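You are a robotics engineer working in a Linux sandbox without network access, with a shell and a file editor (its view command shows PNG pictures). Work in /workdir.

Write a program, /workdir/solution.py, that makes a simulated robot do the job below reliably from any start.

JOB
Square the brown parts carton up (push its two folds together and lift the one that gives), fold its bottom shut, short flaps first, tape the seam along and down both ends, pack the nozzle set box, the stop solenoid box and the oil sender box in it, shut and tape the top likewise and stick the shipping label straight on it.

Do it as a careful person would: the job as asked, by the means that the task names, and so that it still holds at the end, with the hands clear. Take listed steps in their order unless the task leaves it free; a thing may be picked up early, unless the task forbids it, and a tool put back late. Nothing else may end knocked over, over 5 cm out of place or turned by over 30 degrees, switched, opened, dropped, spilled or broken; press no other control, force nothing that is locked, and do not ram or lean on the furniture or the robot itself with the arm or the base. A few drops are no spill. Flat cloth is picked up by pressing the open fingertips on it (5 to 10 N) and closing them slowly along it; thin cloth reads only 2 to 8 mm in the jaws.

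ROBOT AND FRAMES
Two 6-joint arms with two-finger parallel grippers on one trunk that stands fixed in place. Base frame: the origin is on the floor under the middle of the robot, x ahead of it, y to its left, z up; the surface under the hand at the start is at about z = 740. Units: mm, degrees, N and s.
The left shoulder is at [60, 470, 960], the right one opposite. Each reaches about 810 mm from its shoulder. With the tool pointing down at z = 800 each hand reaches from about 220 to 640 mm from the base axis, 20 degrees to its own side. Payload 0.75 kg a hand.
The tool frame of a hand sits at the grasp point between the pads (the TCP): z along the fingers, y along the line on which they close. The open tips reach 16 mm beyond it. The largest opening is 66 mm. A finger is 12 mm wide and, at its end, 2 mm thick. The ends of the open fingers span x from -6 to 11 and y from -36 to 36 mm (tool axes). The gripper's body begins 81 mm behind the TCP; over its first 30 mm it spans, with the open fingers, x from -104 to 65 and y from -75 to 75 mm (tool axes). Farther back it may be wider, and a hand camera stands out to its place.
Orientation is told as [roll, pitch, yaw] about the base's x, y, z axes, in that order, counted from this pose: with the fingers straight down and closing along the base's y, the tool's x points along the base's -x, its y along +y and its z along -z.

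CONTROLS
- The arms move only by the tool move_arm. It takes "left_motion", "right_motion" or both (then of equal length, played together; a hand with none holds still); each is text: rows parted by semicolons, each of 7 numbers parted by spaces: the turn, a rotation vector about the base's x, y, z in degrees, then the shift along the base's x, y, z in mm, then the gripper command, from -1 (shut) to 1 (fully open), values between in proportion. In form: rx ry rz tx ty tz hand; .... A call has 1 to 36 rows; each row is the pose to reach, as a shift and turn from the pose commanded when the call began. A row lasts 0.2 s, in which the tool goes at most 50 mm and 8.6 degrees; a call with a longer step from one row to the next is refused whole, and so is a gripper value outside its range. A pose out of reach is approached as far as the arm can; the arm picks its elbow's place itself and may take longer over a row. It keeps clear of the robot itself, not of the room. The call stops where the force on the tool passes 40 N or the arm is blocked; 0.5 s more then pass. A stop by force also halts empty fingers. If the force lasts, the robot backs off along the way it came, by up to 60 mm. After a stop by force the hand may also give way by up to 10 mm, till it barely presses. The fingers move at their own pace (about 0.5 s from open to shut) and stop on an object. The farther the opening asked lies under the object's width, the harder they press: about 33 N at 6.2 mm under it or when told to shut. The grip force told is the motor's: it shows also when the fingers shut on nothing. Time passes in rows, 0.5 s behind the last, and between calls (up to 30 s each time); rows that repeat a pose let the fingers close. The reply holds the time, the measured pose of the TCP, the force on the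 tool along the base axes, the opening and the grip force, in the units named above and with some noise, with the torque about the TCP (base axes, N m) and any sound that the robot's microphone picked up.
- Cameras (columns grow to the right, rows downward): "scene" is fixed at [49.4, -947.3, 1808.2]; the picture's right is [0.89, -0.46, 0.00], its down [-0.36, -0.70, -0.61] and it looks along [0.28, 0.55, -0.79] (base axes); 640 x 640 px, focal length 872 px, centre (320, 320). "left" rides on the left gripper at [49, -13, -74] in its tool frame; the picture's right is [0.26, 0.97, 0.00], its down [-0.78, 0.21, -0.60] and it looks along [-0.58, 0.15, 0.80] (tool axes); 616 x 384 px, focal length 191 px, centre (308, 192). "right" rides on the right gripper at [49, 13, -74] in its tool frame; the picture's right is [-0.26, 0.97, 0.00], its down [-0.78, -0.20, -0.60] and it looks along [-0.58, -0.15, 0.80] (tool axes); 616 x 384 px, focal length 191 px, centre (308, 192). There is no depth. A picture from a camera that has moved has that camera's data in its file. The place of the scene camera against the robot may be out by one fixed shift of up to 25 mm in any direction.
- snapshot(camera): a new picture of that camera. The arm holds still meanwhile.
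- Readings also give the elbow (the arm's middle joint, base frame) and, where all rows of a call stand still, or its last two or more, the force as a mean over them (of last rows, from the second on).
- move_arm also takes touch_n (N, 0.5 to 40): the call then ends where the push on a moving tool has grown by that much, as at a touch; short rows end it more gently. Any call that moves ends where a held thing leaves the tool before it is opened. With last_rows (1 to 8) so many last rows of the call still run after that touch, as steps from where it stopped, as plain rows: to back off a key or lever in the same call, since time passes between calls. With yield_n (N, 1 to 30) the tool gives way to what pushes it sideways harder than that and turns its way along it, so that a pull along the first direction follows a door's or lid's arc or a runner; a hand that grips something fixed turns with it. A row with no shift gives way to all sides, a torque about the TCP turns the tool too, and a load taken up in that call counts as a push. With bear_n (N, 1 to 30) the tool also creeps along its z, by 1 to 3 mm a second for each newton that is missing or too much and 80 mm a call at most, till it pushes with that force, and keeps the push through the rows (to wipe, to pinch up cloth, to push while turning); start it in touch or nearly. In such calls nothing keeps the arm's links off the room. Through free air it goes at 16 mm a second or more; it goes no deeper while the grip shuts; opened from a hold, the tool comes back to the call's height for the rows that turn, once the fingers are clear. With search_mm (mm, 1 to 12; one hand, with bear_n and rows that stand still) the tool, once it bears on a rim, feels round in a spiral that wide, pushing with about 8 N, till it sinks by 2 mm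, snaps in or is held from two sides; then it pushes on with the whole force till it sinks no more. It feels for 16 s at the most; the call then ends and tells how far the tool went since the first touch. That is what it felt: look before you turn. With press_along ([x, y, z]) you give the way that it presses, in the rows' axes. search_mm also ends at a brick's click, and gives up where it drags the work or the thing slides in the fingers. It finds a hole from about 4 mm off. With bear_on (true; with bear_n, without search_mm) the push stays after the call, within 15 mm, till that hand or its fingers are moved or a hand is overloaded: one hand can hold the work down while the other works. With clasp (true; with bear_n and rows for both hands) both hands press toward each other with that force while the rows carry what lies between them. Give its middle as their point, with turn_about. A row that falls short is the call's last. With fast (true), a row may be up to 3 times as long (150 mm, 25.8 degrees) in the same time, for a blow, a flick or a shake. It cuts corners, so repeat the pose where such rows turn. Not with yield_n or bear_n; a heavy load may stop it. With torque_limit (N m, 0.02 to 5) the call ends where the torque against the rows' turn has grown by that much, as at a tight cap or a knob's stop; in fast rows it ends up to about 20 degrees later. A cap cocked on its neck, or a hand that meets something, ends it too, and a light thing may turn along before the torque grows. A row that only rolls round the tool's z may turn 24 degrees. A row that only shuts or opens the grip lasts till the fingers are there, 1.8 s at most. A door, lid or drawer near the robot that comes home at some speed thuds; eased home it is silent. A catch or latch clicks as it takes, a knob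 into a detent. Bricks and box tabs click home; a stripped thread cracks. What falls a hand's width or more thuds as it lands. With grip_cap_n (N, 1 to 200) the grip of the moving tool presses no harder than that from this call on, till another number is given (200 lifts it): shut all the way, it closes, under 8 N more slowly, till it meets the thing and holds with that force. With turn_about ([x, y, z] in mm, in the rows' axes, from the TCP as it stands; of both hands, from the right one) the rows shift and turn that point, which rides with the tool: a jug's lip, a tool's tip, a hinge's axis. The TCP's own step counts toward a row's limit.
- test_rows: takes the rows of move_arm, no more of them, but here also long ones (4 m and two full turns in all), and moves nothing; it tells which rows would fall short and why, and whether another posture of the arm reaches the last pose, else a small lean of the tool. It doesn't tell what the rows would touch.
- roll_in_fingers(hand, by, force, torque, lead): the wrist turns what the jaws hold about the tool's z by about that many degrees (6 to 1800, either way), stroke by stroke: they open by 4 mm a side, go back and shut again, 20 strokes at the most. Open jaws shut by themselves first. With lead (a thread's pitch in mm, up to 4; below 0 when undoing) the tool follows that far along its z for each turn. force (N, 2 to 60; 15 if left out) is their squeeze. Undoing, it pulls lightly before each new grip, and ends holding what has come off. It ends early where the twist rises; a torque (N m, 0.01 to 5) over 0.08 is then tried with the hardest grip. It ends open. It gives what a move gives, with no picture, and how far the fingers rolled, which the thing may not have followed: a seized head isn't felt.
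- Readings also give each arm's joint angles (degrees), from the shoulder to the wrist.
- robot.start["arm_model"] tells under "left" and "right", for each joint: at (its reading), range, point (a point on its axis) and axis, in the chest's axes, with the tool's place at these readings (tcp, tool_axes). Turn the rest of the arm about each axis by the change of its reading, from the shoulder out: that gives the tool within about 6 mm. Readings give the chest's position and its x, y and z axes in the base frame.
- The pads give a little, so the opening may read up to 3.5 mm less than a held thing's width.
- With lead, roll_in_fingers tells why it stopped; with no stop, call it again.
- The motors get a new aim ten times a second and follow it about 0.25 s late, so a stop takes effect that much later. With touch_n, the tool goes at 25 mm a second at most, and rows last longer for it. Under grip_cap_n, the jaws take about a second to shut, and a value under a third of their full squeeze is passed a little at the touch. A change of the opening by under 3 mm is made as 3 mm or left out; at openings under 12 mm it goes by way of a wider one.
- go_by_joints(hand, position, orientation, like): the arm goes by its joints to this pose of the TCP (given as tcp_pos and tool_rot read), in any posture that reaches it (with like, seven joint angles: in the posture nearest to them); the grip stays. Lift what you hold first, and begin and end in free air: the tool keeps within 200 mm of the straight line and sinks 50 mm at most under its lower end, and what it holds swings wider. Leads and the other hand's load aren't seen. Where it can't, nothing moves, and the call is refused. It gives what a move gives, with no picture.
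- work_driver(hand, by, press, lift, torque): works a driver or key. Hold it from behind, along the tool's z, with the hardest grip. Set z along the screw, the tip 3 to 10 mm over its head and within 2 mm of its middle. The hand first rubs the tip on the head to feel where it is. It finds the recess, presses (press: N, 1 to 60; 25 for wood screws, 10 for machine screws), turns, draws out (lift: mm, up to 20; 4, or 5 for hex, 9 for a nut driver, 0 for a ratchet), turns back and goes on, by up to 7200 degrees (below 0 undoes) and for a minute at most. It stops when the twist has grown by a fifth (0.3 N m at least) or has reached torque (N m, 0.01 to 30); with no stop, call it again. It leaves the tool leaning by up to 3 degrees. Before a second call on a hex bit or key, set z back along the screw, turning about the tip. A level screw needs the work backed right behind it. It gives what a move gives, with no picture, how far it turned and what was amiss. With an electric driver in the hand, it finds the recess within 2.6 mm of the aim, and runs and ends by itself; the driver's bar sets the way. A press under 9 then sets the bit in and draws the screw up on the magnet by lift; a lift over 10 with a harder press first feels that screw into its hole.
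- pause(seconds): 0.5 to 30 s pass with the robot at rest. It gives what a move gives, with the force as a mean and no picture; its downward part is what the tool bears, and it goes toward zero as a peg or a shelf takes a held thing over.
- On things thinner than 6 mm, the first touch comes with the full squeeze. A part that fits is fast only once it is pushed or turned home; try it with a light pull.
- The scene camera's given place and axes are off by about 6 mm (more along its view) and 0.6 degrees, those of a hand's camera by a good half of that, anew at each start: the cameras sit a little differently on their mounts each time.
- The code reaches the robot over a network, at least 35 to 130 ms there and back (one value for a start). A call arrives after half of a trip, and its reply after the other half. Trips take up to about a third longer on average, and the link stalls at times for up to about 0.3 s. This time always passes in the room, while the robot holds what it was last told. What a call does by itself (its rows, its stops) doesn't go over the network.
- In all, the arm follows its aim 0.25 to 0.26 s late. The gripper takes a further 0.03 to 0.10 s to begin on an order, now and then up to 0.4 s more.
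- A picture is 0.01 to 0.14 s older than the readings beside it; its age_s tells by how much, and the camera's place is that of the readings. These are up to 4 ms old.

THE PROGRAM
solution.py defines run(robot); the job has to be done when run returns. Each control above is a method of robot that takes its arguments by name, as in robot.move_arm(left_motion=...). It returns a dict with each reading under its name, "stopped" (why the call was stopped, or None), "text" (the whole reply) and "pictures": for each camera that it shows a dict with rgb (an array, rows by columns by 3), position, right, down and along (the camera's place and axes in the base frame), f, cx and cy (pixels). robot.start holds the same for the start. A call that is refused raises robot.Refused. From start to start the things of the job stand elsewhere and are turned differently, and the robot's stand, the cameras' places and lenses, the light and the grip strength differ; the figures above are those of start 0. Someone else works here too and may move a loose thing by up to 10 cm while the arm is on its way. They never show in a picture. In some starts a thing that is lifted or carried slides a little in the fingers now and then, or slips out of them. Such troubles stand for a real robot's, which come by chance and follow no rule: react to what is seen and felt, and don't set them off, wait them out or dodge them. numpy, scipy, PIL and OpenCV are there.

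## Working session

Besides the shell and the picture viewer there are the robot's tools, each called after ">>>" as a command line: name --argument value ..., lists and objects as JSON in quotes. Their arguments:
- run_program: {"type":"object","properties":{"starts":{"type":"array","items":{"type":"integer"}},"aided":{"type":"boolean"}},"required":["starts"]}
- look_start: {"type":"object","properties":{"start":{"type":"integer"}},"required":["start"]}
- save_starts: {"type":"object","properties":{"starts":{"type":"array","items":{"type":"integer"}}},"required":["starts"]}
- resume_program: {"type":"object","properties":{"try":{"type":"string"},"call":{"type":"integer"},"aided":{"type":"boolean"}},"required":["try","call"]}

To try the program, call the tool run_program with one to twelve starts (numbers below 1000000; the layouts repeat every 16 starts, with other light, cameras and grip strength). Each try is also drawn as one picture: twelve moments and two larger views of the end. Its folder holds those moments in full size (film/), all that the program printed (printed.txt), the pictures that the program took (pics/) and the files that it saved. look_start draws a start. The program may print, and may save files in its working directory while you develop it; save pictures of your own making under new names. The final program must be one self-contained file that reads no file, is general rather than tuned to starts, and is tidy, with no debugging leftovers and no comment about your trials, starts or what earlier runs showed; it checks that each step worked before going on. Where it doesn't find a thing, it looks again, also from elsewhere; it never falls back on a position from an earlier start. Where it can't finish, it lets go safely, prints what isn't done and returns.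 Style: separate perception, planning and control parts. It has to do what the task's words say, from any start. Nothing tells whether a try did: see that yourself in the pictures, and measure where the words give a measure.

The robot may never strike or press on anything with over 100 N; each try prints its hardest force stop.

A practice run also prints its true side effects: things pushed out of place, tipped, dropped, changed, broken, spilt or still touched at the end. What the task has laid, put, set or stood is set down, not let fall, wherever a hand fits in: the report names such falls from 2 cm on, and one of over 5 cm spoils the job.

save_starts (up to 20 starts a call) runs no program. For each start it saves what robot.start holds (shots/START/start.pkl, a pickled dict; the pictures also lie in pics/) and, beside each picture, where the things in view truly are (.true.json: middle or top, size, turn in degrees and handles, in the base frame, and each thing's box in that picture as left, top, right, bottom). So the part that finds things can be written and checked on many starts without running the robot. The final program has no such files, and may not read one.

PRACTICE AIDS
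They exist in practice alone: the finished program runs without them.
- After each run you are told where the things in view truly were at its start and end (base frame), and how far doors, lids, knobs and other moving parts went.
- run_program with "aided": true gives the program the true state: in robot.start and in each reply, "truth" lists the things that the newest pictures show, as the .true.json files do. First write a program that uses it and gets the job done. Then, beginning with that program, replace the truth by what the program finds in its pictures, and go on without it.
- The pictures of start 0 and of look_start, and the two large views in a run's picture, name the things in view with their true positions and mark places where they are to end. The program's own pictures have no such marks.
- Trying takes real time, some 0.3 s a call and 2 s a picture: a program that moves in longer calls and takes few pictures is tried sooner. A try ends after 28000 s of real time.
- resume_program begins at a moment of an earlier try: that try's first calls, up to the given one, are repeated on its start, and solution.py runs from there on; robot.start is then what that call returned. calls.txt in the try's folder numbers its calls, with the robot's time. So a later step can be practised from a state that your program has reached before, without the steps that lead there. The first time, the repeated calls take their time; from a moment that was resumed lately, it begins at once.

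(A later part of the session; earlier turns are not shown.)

>>> run_program --starts '[1,4,6,7,10,11,12]' --aided true

```text
start 1: the program ran to its end; ended at 841 s after 518 calls; force stops 0; side effects: none; picture: runs/110_start1/film.png
truly, at the start (base frame, mm): brown parts carton middle [470.0, -94.0, 742.0], turned -68.0 degrees; nozzle set box middle [361.0, 281.0, 756.0], turned -170.0 degrees; brown parts carton inside top [429.0, -111.0, 813.0], turned -68.0 degrees; stop solenoid box middle [346.0, 110.0, 762.0], turned -40.0 degrees; oil sender box middle [544.0, 86.0, 760.0], turned -159.0 degrees; shipping label middle [517.0, 198.0, 815.0], turned -91.0 degrees; label feeder middle [550.0, 197.0, 777.0], turned -91.0 degrees; brown parts carton left bottom flap middle [382.0, -97.0, 748.0], turned to 0.0 degrees (shut 90.0, open 0.0); brown parts carton front bottom flap middle [390.0, -127.0, 742.0], turned to 0.0 degrees (shut 90.0, open 0.0); brown parts carton left wall middle [459.0, -66.0, 748.0], turned to 2.0 degrees (shut 90.0, open 0.0); brown parts carton back bottom flap middle [443.0, -256.0, 751.0], turned to 0.0 degrees (shut 90.0, open 0.0); brown parts carton left top flap middle [535.0, -35.0, 748.0], turned to 0.0 degrees (shut 90.0, open 0.0); brown parts carton right bottom flap middle [458.0, -283.0, 744.0], turned to -0.0 degrees (shut 90.0, open 0.0); brown parts carton back wall middle [523.0, -223.0, 751.0], turned to 178.0 degrees (shut 90.0, open 0.0); brown parts carton front top flap middle [550.0, -61.0, 742.0], turned to 0.0 degrees (shut 90.0, open 0.0); brown parts carton right wall middle [535.0, -251.0, 744.0], turned to 2.0 degrees (shut 90.0, open 0.0)
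truly, at the end (base frame, mm): brown parts carton middle [378.0, 3.0, 792.0], turned -20.0 degrees; shipping label middle [370.0, -32.0, 845.0], turned -107.0 degrees; brown parts carton back top flap middle [348.0, -101.0, 843.0], turned to 90.0 degrees (shut 90.0, open 0.0); brown parts carton back wall middle [336.0, -134.0, 792.0], turned to 92.7 degrees (shut 90.0, open 0.0); blue tape gun middle [511.0, -515.0, 769.0], turned -18.0 degrees; brown parts carton right top flap middle [419.0, -89.0, 839.0], turned to 90.0 degrees (shut 90.0, open 0.0); label feeder middle [550.0, 197.0, 777.0], turned -91.0 degrees; brown parts carton left top flap middle [295.0, -42.0, 839.0], turned to 90.0 degrees (shut 90.0, open 0.0); brown parts carton right wall middle [453.0, -100.0, 792.0], turned to 87.3 degrees (shut 90.0, open 0.0); brown parts carton front top flap middle [366.0, -31.0, 843.0], turned to 90.3 degrees (shut 90.0, open 0.0); brown parts carton left wall middle [261.0, -32.0, 792.0], turned to 87.3 degrees (shut 90.0, open 0.0)
truly, parts that move: brown parts carton left bottom flap turns from 90 (shut) to 0 (open) degrees: 0 at the start, 0 to 172 on the way, 89.7 at the end; brown parts carton front bottom flap turns from 90 (shut) to 0 (open) degrees: 0 at the start, -1 to 90.5 on the way, 90.1 at the end; brown parts carton left wall turns from 90 (shut) to 0 (open) degrees: 2 at the start, 2 to 135 on the way, 87.3 at the end; brown parts carton back bottom flap turns from 90 (shut) to 0 (open) degrees: 0 at the start, -1.5 to 90.5 on the way, 90 at the end; brown parts carton left top flap turns from 90 (shut) to 0 (open) degrees: 0 at the start, 0 to 133.3 on the way, 90 at the end; brown parts carton right bottom flap turns from 90 (shut) to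 0 (open) degrees: -0 at the start, -0 to 172 on the way, 89.7 at the end; brown parts carton back wall turns from 90 (shut) to 0 (open) degrees: 178 at the start, 45 to 178 on the way, 92.7 at the end; brown parts carton front top flap turns from 90 (shut) to 0 (open) degrees: 0 at the start, -118 to 90.6 on the way, 90.3 at the end

start 4: the program ran to its end; ended at 249 s after 175 calls; force stops 0; side effects: none; picture: runs/110_start4/film.png
truly, at the start (base frame, mm): nozzle set box middle [404.0, 92.0, 756.0], turned 170.0 degrees; brown parts carton inside top [418.0, -213.0, 813.0], turned 12.0 degrees; stop solenoid box middle [458.0, 175.0, 762.0], turned 10.0 degrees; oil sender box middle [361.0, 333.0, 760.0], turned -40.0 degrees; shipping label middle [583.0, 225.0, 815.0], turned -80.0 degrees; brown parts carton left bottom flap middle [397.0, -256.0, 748.0], turned to 0.0 degrees (shut 90.0, open 0.0); brown parts carton front bottom flap middle [427.0, -253.0, 742.0], turned to 0.0 degrees (shut 90.0, open 0.0); brown parts carton left wall middle [380.0, -175.0, 748.0], turned to 2.0 degrees (shut 90.0, open 0.0); brown parts carton back bottom flap middle [564.0, -225.0, 751.0], turned to 0.0 degrees (shut 90.0, open 0.0); brown parts carton back wall middle [546.0, -140.0, 751.0], turned to 178.0 degrees (shut 90.0, open 0.0); brown parts carton left top flap middle [363.0, -94.0, 748.0], turned to 0.0 degrees (shut 90.0, open 0.0); brown parts carton front top flap middle [392.0, -84.0, 742.0], turned to 0.0 degrees (shut 90.0, open 0.0); blue tape gun middle [498.0, -456.0, 769.0], turned -12.0 degrees; brown parts carton back top flap middle [528.0, -56.0, 751.0], turned to 0.0 degrees (shut 90.0, open 0.0); brown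 parts carton right top flap middle [559.0, -53.0, 744.0], turned to -0.0 degrees (shut 90.0, open 0.0); label feeder middle [615.0, 231.0, 777.0], turned -80.0 degrees
truly, at the end (base frame, mm): brown parts carton middle [397.0, 0.0, 861.0], turned 156.0 degrees; nozzle set box middle [345.0, 241.0, 756.0], turned 179.0 degrees; brown parts carton inside top [367.0, -66.0, 906.0], turned 156.0 degrees; stop solenoid box middle [458.0, 175.0, 762.0], turned 10.0 degrees; oil sender box middle [361.0, 333.0, 760.0], turned -40.0 degrees; shipping label middle [583.0, 225.0, 815.0], turned -80.0 degrees; brown parts carton back bottom flap middle [339.0, -132.0, 948.0], turned to 0.4 degrees (shut 90.0, open 0.0); brown parts carton front bottom flap middle [397.0, -1.0, 948.0], turned to 0.6 degrees (shut 90.0, open 0.0); brown parts carton right bottom flap middle [307.0, -38.0, 900.0], turned to 104.1 degrees (shut 90.0, open 0.0); brown parts carton right wall middle [275.0, -24.0, 861.0], turned to 90.4 degrees (shut 90.0, open 0.0); brown parts carton back wall middle [339.0, -132.0, 861.0], turned to 89.6 degrees (shut 90.0, open 0.0); brown parts carton left bottom flap middle [429.0, -94.0, 900.0], turned to 103.8 degrees (shut 90.0, open 0.0); brown parts carton right top flap middle [275.0, -24.0, 779.0], turned to -0.0 degrees (shut 90.0, open 0.0); brown parts carton back top flap middle [339.0, -132.0, 775.0], turned to -0.0 degrees (shut 90.0, open 0.0); brown parts carton front top flap middle [397.0, -1.0, 775.0], turned to 1.0 degrees (shut 90.0, open 0.0)
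truly, parts that move: brown parts carton left bottom flap turns from 90 (shut) to 0 (open) degrees: 0 at the start, 0 to 172 on the way, 103.8 at the end; brown parts carton front bottom flap turns from 90 (shut) to 0 (open) degrees: 0 at the start, 0 to 0.6 on the way, 0.6 at the end; brown parts carton left wall turns from 90 (shut) to 0 (open) degrees: 2 at the start, 2 to 135 on the way, 90.9 at the end; brown parts carton back bottom flap turns from 90 (shut) to 0 (open) degrees: 0 at the start, 0 to 0.6 on the way, 0.4 at the end; brown parts carton back wall turns from 90 (shut) to 0 (open) degrees: 178 at the start, 45 to 178 on the way, 89.6 at the end; brown parts carton left top flap turns from 90 (shut) to 0 (open) degrees: 0 at the start, 0 to 0.5 on the way, 0.2 at the end; brown parts carton front top flap turns from 90 (shut) to 0 (open) degrees: 0 at the start, 0 to 2.6 on the way, 1 at the end; brown parts carton back top flap turns from 90 (shut) to 0 (open) degrees: 0 at the start, -2.6 to 0.4 on the way, -0 at the end

start 6: the program ran to its end; ended at 1038 s after 658 calls; force stops 0; side effects: none; picture: runs/110_start6/film.png
truly, at the start (base frame, mm): brown parts carton middle [398.0, -123.0, 742.0], turned -105.0 degrees; nozzle set box middle [276.0, 141.0, 756.0], turned 88.0 degrees; brown parts carton inside top [355.0, -111.0, 813.0], turned -105.0 degrees; stop solenoid box middle [433.0, 67.0, 762.0], turned 175.0 degrees; oil sender box middle [361.0, 153.0, 760.0], turned -84.0 degrees; shipping label middle [472.0, 214.0, 815.0], turned -125.0 degrees; label feeder middle [500.0, 195.0, 777.0], turned -125.0 degrees; brown parts carton left bottom flap middle [326.0, -72.0, 748.0], turned to 0.0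 degrees (shut 90.0, open 0.0); brown parts carton front bottom flap middle [314.0, -101.0, 742.0], turned to 0.0 degrees (shut 90.0, open 0.0); brown parts carton left wall middle [405.0, -94.0, 748.0], turned to 2.0 degrees (shut 90.0, open 0.0); brown parts carton back bottom flap middle [278.0, -236.0, 751.0], turned to 0.0 degrees (shut 90.0, open 0.0); brown parts carton right bottom flap middle [274.0, -266.0, 744.0], turned to -0.0 degrees (shut 90.0, open 0.0); brown parts carton back wall middle [361.0, -258.0, 751.0], turned to 178.0 degrees (shut 90.0, open 0.0); brown parts carton left top flap middle [485.0, -115.0, 748.0], turned to 0.0 degrees (shut 90.0, open 0.0); brown parts carton right wall middle [354.0, -287.0, 744.0], turned to 2.0 degrees (shut 90.0, open 0.0); brown parts carton front top flap middle [481.0, -145.0, 742.0], turned to 0.0 degrees (shut 90.0, open 0.0)
truly, at the end (base frame, mm): brown parts carton middle [381.0, -1.0, 792.0], turned -17.0 degrees; shipping label middle [378.0, -31.0, 845.0], turned -105.0 degrees; blue tape gun middle [453.0, -501.0, 769.0], turned -19.0 degrees; brown parts carton back top flap middle [352.0, -105.0, 843.0], turned to 89.9 degrees (shut 90.0, open 0.0); brown parts carton back wall middle [342.0, -139.0, 792.0], turned to 91.2 degrees (shut 90.0, open 0.0); label feeder middle [500.0, 195.0, 777.0], turned -125.0 degrees; brown parts carton left top flap middle [298.0, -50.0, 839.0], turned to 90.0 degrees (shut 90.0, open 0.0); brown parts carton back bottom flap middle [352.0, -105.0, 742.0], turned to 90.0 degrees (shut 90.0, open 0.0); brown parts carton front top flap middle [371.0, -35.0, 843.0], turned to 90.3 degrees (shut 90.0, open 0.0); brown parts carton right wall middle [459.0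, -100.0, 792.0], turned to 88.8 degrees (shut 90.0, open 0.0); brown parts carton left wall middle [264.0, -41.0, 792.0], turned to 88.8 degrees (shut 90.0, open 0.0)
truly, parts that move: brown parts carton left bottom flap turns from 90 (shut) to 0 (open) degrees: 0 at the start, 0 to 172 on the way, 89.8 at the end; brown parts carton front bottom flap turns from 90 (shut) to 0 (open) degrees: 0 at the start, 0 to 90.7 on the way, 90.1 at the end; brown parts carton left wall turns from 90 (shut) to 0 (open) degrees: 2 at the start, 2 to 135 on the way, 88.8 at the end; brown parts carton back bottom flap turns from 90 (shut) to 0 (open) degrees: 0 at the start, 0 to 90.7 on the way, 90 at the end; brown parts carton right bottom flap turns from 90 (shut) to 0 (open) degrees: -0 at the start, -0 to 172 on the way, 89.7 at the end; brown parts carton back wall turns from 90 (shut) to 0 (open) degrees: 178 at the start, 45 to 178 on the way, 91.2 at the end; brown parts carton left top flap turns from 90 (shut) to 0 (open) degrees: 0 at the start, 0 to 135.8 on the way, 90 at the end; brown parts carton right wall turns from 90 (shut) to 0 (open) degrees: 2 at the start, 2 to 135 on the way, 88.8 at the end

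start 7: the program ran to its end; ended at 133 s after 123 calls; force stops 0; side effects: none; picture: runs/110_start7/film.png
truly, at the start (base frame, mm): brown parts carton middle [354.0, -90.0, 742.0], turned -110.0 degrees; nozzle set box middle [349.0, 327.0, 756.0], turned -24.0 degrees; brown parts carton inside top [312.0, -75.0, 813.0], turned -110.0 degrees; stop solenoid box middle [309.0, 153.0, 762.0], turned -165.0 degrees; oil sender box middle [450.0, 103.0, 760.0], turned -131.0 degrees; shipping label middle [478.0, 259.0, 815.0], turned -107.0 degrees; brown parts carton left wall middle [365.0, -62.0, 748.0], turned to 2.0 degrees (shut 90.0, open 0.0); brown parts carton left bottom flap middle [287.0, -34.0, 748.0], turned to 0.0 degrees (shut 90.0, open 0.0); brown parts carton front bottom flap middle [273.0, -61.0, 742.0], turned to 0.0 degrees (shut 90.0, open 0.0); brown parts carton left top flap middle [442.0, -89.0, 748.0], turned to 0.0 degrees (shut 90.0, open 0.0); brown parts carton front top flap middle [436.0, -119.0, 742.0], turned to 0.0 degrees (shut 90.0, open 0.0); brown parts carton back wall middle [307.0, -222.0, 751.0], turned to 178.0 degrees (shut 90.0, open 0.0); brown parts carton back bottom flap middle [226.0, -193.0, 751.0], turned to 0.0 degrees (shut 90.0, open 0.0); label feeder middle [510.0, 249.0, 777.0], turned -107.0 degrees; brown parts carton back top flap middle [389.0, -251.0, 751.0], turned to 0.0 degrees (shut 90.0, open 0.0); brown parts carton right wall middle [297.0, -250.0, 744.0], turned to 2.0 degrees (shut 90.0, open 0.0)
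truly, at the end (base frame, mm): brown parts carton middle [354.0, -90.0, 742.0], turned -110.0 degrees; nozzle set box middle [349.0, 327.0, 756.0], turned -24.0 degrees; brown parts carton inside top [312.0, -75.0, 813.0], turned -110.0 degrees; stop solenoid box middle [313.0, 241.0, 762.0], turned 179.0 degrees; oil sender box middle [579.0, 354.0, 760.0], turned -135.0 degrees; shipping label middle [478.0, 259.0, 815.0], turned -107.0 degrees; label feeder middle [510.0, 249.0, 777.0], turned -107.0 degrees; blue tape gun middle [451.0, -397.0, 769.0], turned 9.0 degrees; brown parts carton back top flap middle [389.0, -251.0, 751.0], turned to 0.0 degrees (shut 90.0, open 0.0); brown parts carton back wall middle [307.0, -222.0, 751.0], turned to 178.0 degrees (shut 90.0, open 0.0); brown parts carton back bottom flap middle [226.0, -193.0, 751.0], turned to 0.0 degrees (shut 90.0, open 0.0); brown parts carton left bottom flap middle [287.0, -34.0, 748.0], turned to 0.0 degrees (shut 90.0, open 0.0)
truly, parts that move: brown parts carton left wall turns from 90 (shut) to 0 (open) degrees: 2 at the start, 2 to 2 on the way, 2 at the end; brown parts carton left bottom flap turns from 90 (shut) to 0 (open) degrees: 0 at the start, 0 to 0 on the way, 0 at the end; brown parts carton front bottom flap turns from 90 (shut) to 0 (open) degrees: 0 at the start, 0 to 0 on the way, 0 at the end; brown parts carton left top flap turns from 90 (shut) to 0 (open) degrees: 0 at the start, 0 to 0 on the way, 0 at the end; brown parts carton front top flap turns from 90 (shut) to 0 (open) degrees: 0 at the start, 0 to 0 on the way, 0 at the end; brown parts carton back wall turns from 90 (shut) to 0 (open) degrees: 178 at the start, 178 to 178 on the way, 178 at the end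; brown parts carton back bottom flap turns from 90 (shut) to 0 (open) degrees: 0 at the start, 0 to 0 on the way, 0 at the end; brown parts carton back top flap turns from 90 (shut) to 0 (open) degrees: 0 at the start, 0 to 0 on the way, 0 at the end

start 10: the program ran to its end; ended at 601 s after 394 calls; force stops 0; side effects: none; picture: runs/110_start10/film.png
truly, at the start (base frame, mm): nozzle set box middle [314.0, 136.0, 756.0], turned -58.0 degrees; brown parts carton inside top [370.0, -197.0, 813.0], turned -91.0 degrees; stop solenoid box middle [366.0, 9.0, 762.0], turned 155.0 degrees; oil sender box middle [564.0, -2.0, 760.0], turned 101.0 degrees; shipping label middle [488.0, 113.0, 815.0], turned -56.0 degrees; brown parts carton back top flap middle [498.0, -339.0, 751.0], turned to 0.0 degrees (shut 90.0, open 0.0); brown parts carton back wall middle [412.0, -338.0, 751.0], turned to 178.0 degrees (shut 90.0, open 0.0); brown parts carton right top flap middle [494.0, -369.0, 744.0], turned to -0.0 degrees (shut 90.0, open 0.0); brown parts carton right wall middle [412.0, -368.0, 744.0], turned to 2.0 degrees (shut 90.0, open 0.0); blue tape gun middle [429.0, -536.0, 769.0], turned -2.0 degrees; brown parts carton back bottom flap middle [326.0, -336.0, 751.0], turned to 0.0 degrees (shut 90.0, open 0.0); brown parts carton right bottom flap middle [329.0, -366.0, 744.0], turned to -0.0 degrees (shut 90.0, open 0.0); brown parts carton front top flap middle [501.0, -199.0, 742.0], turned to 0.0 degrees (shut 90.0, open 0.0); brown parts carton left top flap middle [498.0, -169.0, 748.0], turned to 0.0 degrees (shut 90.0, open 0.0); brown parts carton left wall middle [415.0, -168.0, 748.0], turned to 2.0 degrees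 (shut 90.0, open 0.0); brown parts carton front bottom flap middle [328.0, -196.0, 742.0], turned to 0.0 degrees (shut 90.0, open 0.0)
truly, at the end (base frame, mm): brown parts carton middle [351.0, 49.0, 792.0], turned -20.0 degrees; nozzle set box middle [282.0, 7.0, 763.0], turned -113.0 degrees; stop solenoid box middle [401.0, 208.0, 762.0], turned -179.0 degrees; shipping label middle [488.0, 113.0, 815.0], turned -56.0 degrees; brown parts carton front top flap middle [362.0, 79.0, 860.0], turned to -61.4 degrees (shut 90.0, open 0.0); blue tape gun middle [437.0, -536.0, 769.0], turned 1.0 degrees; label feeder middle [516.0, 132.0, 777.0], turned -56.0 degrees; brown parts carton left top flap middle [234.0, 16.0, 875.0], turned to 0.5 degrees (shut 90.0, open 0.0); brown parts carton right top flap middle [424.0, -55.0, 875.0], turned to 0.0 degrees (shut 90.0, open 0.0); brown parts carton left wall middle [233.0, 16.0, 792.0], turned to 87.3 degrees (shut 90.0, open 0.0); brown parts carton back top flap middle [296.0, -118.0, 858.0], turned to -64.6 degrees (shut 90.0, open 0.0); brown parts carton front bottom flap middle [338.0, 16.0, 742.0], turned to 90.5 degrees (shut 90.0, open 0.0); brown parts carton left bottom flap middle [267.0, 5.0, 746.0], turned to 90.1 degrees (shut 90.0, open 0.0); brown parts carton right wall middle [424.0, -55.0, 792.0], turned to 87.3 degrees (shut 90.0, open 0.0); brown parts carton right bottom flap middle [391.0, -44.0, 750.0], turned to 97.7 degrees (shut 90.0, open 0.0); brown parts carton back wall middle [307.0, -88.0, 792.0], turned to 92.7 degrees (shut 90.0, open 0.0)
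truly, parts that move: brown parts carton back top flap turns from 90 (shut) to 0 (open) degrees: 0 at the start, -118.5 to 1.7 on the way, -64.6 at the end; brown parts carton back wall turns from 90 (shut) to 0 (open) degrees: 178 at the start, 45 to 178 on the way, 92.7 at the end; brown parts carton right top flap turns from 90 (shut) to 0 (open) degrees: -0 at the start, -0 to -0 on the way, 0 at the end; brown parts carton right wall turns from 90 (shut) to 0 (open) degrees: 2 at the start, 2 to 135 on the way, 87.3 at the end; brown parts carton back bottom flap turns from 90 (shut) to 0 (open) degrees: 0 at the start, -1.3 to 90.7 on the way, 90.2 at the end; brown parts carton right bottom flap turns from 90 (shut) to 0 (open) degrees: -0 at the start, -0 to 172 on the way, 97.7 at the end; brown parts carton front top flap turns from 90 (shut) to 0 (open) degrees: 0 at the start, -111.6 to 1.2 on the way, -61.4 at the end; brown parts carton left top flap turns from 90 (shut) to 0 (open) degrees: 0 at the start, 0 to 0.5 on the way, 0.5 at the end

start 11: the program ran to its end; ended at 643 s after 416 calls; force stops 0; side effects: none; picture: runs/110_start11/film.png
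truly, at the start (base frame, mm): brown parts carton middle [395.0, -170.0, 742.0], turned -96.0 degrees; nozzle set box middle [367.0, 68.0, 756.0], turned 111.0 degrees; brown parts carton inside top [350.0, -166.0, 813.0], turned -96.0 degrees; stop solenoid box middle [570.0, -69.0, 762.0], turned -95.0 degrees; oil sender box middle [401.0, 187.0, 760.0], turned -180.0 degrees; shipping label middle [493.0, 115.0, 815.0], turned -82.0 degrees; brown parts carton back wall middle [380.0, -309.0, 751.0], turned to 178.0 degrees (shut 90.0, open 0.0); brown parts carton back bottom flap middle [294.0, -300.0, 751.0], turned to 0.0 degrees (shut 90.0, open 0.0); brown parts carton right wall middle [377.0, -340.0, 744.0], turned to 2.0 degrees (shut 90.0, open 0.0); brown parts carton back top flap middle [466.0, -319.0, 751.0], turned to 0.0 degrees (shut 90.0, open 0.0); brown parts carton right bottom flap middle [295.0, -331.0, 744.0], turned to -0.0 degrees (shut 90.0, open 0.0); brown parts carton left wall middle [398.0, -140.0, 748.0], turned to 2.0 degrees (shut 90.0, open 0.0); brown parts carton right top flap middle [459.0, -348.0, 744.0], turned to -0.0 degrees (shut 90.0, open 0.0); brown parts carton front bottom flap middle [309.0, -161.0, 742.0], turned to 0.0 degrees (shut 90.0, open 0.0); brown parts carton left bottom flap middle [316.0, -132.0, 748.0], turned to 0.0 degrees (shut 90.0, open 0.0); brown parts carton front top flap middle [481.0, -180.0, 742.0], turned to 0.0 degrees (shut 90.0, open 0.0)
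truly, at the end (base frame, mm): brown parts carton middle [352.0, 58.0, 792.0], turned -20.0 degrees; nozzle set box middle [283.0, 19.0, 763.0], turned 69.0 degrees; brown parts carton inside top [328.0, -10.0, 748.0], turned -20.0 degrees; stop solenoid box middle [383.0, -27.0, 770.0], turned -109.0 degrees; oil sender box middle [401.0, 187.0, 760.0], turned -180.0 degrees; shipping label middle [493.0, 115.0, 815.0], turned -82.0 degrees; brown parts carton front top flap middle [363.0, 87.0, 860.0], turned to -61.4 degrees (shut 90.0, open 0.0); blue tape gun middle [416.0, -616.0, 769.0], turned -1.0 degrees; brown parts carton left top flap middle [235.0, 24.0, 875.0], turned to 0.9 degrees (shut 90.0, open 0.0); label feeder middle [526.0, 120.0, 777.0], turned -82.0 degrees; brown parts carton right top flap middle [426.0, -45.0, 875.0], turned to 0.0 degrees (shut 90.0, open 0.0); brown parts carton left wall middle [234.0, 24.0, 792.0], turned to 88.1 degrees (shut 90.0, open 0.0); brown parts carton front bottom flap middle [340.0, 24.0, 742.0], turned to 90.4 degrees (shut 90.0, open 0.0); brown parts carton back top flap middle [297.0, -109.0, 859.0], turned to -63.0 degrees (shut 90.0, open 0.0); brown parts carton left bottom flap middle [268.0, 13.0, 746.0], turned to 90.0 degrees (shut 90.0, open 0.0); brown parts carton right wall middle [426.0, -45.0, 792.0], turned to 88.1 degrees (shut 90.0, open 0.0)
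truly, parts that move: brown parts carton back wall turns from 90 (shut) to 0 (open) degrees: 178 at the start, 45 to 178 on the way, 91.9 at the end; brown parts carton back bottom flap turns from 90 (shut) to 0 (open) degrees: 0 at the start, 0 to 90.6 on the way, 90.1 at the end; brown parts carton right wall turns from 90 (shut) to 0 (open) degrees: 2 at the start, 2 to 135 on the way, 88.1 at the end; brown parts carton back top flap turns from 90 (shut) to 0 (open) degrees: 0 at the start, -115 to 1.2 on the way, -63 at the end; brown parts carton right bottom flap turns from 90 (shut) to 0 (open) degrees: -0 at the start, -0 to 172 on the way, 90 at the end; brown parts carton left wall turns from 90 (shut) to 0 (open) degrees: 2 at the start, 2 to 135 on the way, 88.1 at the end; brown parts carton right top flap turns from 90 (shut) to 0 (open) degrees: -0 at the start, -0 to 0.1 on the way, 0 at the end; brown parts carton front bottom flap turns from 90 (shut) to 0 (open) degrees: 0 at the start, -0.1 to 90.6 on the way, 90.4 at the end

start 12: the program ran to its end; ended at 534 s after 352 calls; force stops 0; side effects: none; picture: runs/110_start12/film.png
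truly, at the start (base frame, mm): brown parts carton middle [381.0, -182.0, 742.0], turned -68.0 degrees; nozzle set box middle [333.0, 160.0, 756.0], turned 102.0 degrees; brown parts carton inside top [339.0, -199.0, 813.0], turned -68.0 degrees; stop solenoid box middle [358.0, 10.0, 762.0], turned -140.0 degrees; oil sender box middle [544.0, -42.0, 760.0], turned 93.0 degrees; shipping label middle [458.0, 111.0, 815.0], turned -100.0 degrees; brown parts carton back bottom flap middle [354.0, -344.0, 751.0], turned to 0.0 degrees (shut 90.0, open 0.0); brown parts carton back wall middle [434.0, -311.0, 751.0], turned to 178.0 degrees (shut 90.0, open 0.0); brown parts carton right bottom flap middle [368.0, -370.0, 744.0], turned to -0.0 degrees (shut 90.0, open 0.0); brown parts carton right wall middle [445.0, -339.0, 744.0], turned to 2.0 degrees (shut 90.0, open 0.0); brown parts carton back top flap middle [513.0, -279.0, 751.0], turned to 0.0 degrees (shut 90.0, open 0.0); brown parts carton front bottom flap middle [301.0, -214.0, 742.0], turned to 0.0 degrees (shut 90.0, open 0.0); brown parts carton right top flap middle [521.0, -308.0, 744.0], turned to -0.0 degrees (shut 90.0, open 0.0); brown parts carton left bottom flap middle [293.0, -185.0, 748.0], turned to 0.0 degrees (shut 90.0, open 0.0); brown parts carton left wall middle [369.0, -154.0, 748.0], turned to 2.0 degrees (shut 90.0, open 0.0); brown parts carton front top flap middle [461.0, -149.0, 742.0], turned to 0.0 degrees (shut 90.0, open 0.0)
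truly, at the end (base frame, mm): brown parts carton middle [335.0, 32.0, 792.0], turned -12.0 degrees; stop solenoid box middle [485.0, 239.0, 762.0], turned -133.0 degrees; shipping label middle [458.0, 111.0, 815.0], turned -100.0 degrees; brown parts carton front top flap middle [342.0, 63.0, 860.0], turned to -61.4 degrees (shut 90.0, open 0.0); blue tape gun middle [466.0, -515.0, 769.0], turned 31.0 degrees; label feeder middle [491.0, 105.0, 777.0], turned -100.0 degrees; brown parts carton back top flap middle [304.0, -141.0, 859.0], turned to -63.7 degrees (shut 90.0, open 0.0); brown parts carton left top flap middle [223.0, -18.0, 875.0], turned to 0.1 degrees (shut 90.0, open 0.0); brown parts carton right top flap middle [423.0, -60.0, 875.0], turned to -0.0 degrees (shut 90.0, open 0.0); brown parts carton left wall middle [223.0, -18.0, 792.0], turned to 87.7 degrees (shut 90.0, open 0.0); brown parts carton right wall middle [423.0, -60.0, 792.0], turned to 87.7 degrees (shut 90.0, open 0.0); brown parts carton back wall middle [311.0, -109.0, 792.0], turned to 92.3 degrees (shut 90.0, open 0.0); brown parts carton left bottom flap middle [258.0, -24.0, 748.0], turned to 93.1 degrees (shut 90.0, open 0.0)
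truly, parts that move: brown parts carton back bottom flap turns from 90 (shut) to 0 (open) degrees: 0 at the start, 0 to 90.5 on the way, 90.2 at the end; brown parts carton back wall turns from 90 (shut) to 0 (open) degrees: 178 at the start, 45 to 178 on the way, 92.3 at the end; brown parts carton right bottom flap turns from 90 (shut) to 0 (open) degrees: -0 at the start, -0 to 172 on the way, 91.5 at the end; brown parts carton right wall turns from 90 (shut) to 0 (open) degrees: 2 at the start, 2 to 135 on the way, 87.7 at the end; brown parts carton back top flap turns from 90 (shut) to 0 (open) degrees: 0 at the start, -116.4 to 1.6 on the way, -63.7 at the end; brown parts carton front bottom flap turns from 90 (shut) to 0 (open) degrees: 0 at the start, 0 to 90.5 on the way, 90.4 at the end; brown parts carton right top flap turns from 90 (shut) to 0 (open) degrees: -0 at the start, -0 to -0 on the way, -0 at the end; brown parts carton left bottom flap turns from 90 (shut) to 0 (open) degrees: 0 at the start, 0 to 172 on the way, 93.1 at the end
```

```bash
cd /workdir; python3 dev/sum.py 110 -b | sed 's/\[[0-9]\]IKWARN[^;]*;//g; s/\[6\]STOP[^;]*;[^;]*;//g; s/\[12\]STOP[^;]*;[^;]*;//g'
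```

```text
--- 1 ck17 @518 t=841.0 END   [11]#359 is_packed oil True nozz(-69,0,-82)y-1t0 stop(52,2,-74)y0t0 oil (-12,1,-80)y0t0;  [15]# T-9,37,0 y3 t0;
--- 4 ck3 @123 t=172.3 fold_ends [3]UNFINISHED the short flaps don't stay folded;
--- 6 ck17 @658 t=1038.0 END    [11]#382 is_packed oil True nozz(-66,8,-82)y0t0 stop(54,-5,-74)y2t0 oil (-11,-5,-80)y0t0;   [14]#477 is_taped False; [15]#555 glance label None; [15]MISHAP#555 the label has been moved < take_label:2275 confirm:1754; [15]#568 stuck_label None; [15]#572 stuck_label None; [15]#576 stuck_label None; [15]#583 glance label None; [15]# T-3,40,0 y1 t0;
--- 7 ck1 @20 t=13.4 square_carton [1]UNFINISHED the oil sender box is nowhere to be seen;
--- 10 ck10 @322 t=543.5 pack   [10]UNFINISHED the stop solenoid box is nowhere to be seen;
--- 11 ck11 @344 t=581.8 pack [1]MISHAP#107 the fold doesn't give < square_carton:1966 crack_open:1929;  [11]UNFINISHED the oil sender box is nowhere to be seen;
--- 12 ck9 @280 t=479.0 pack [9]UNFINISHED the nozzle set box is nowhere to be seen;
```

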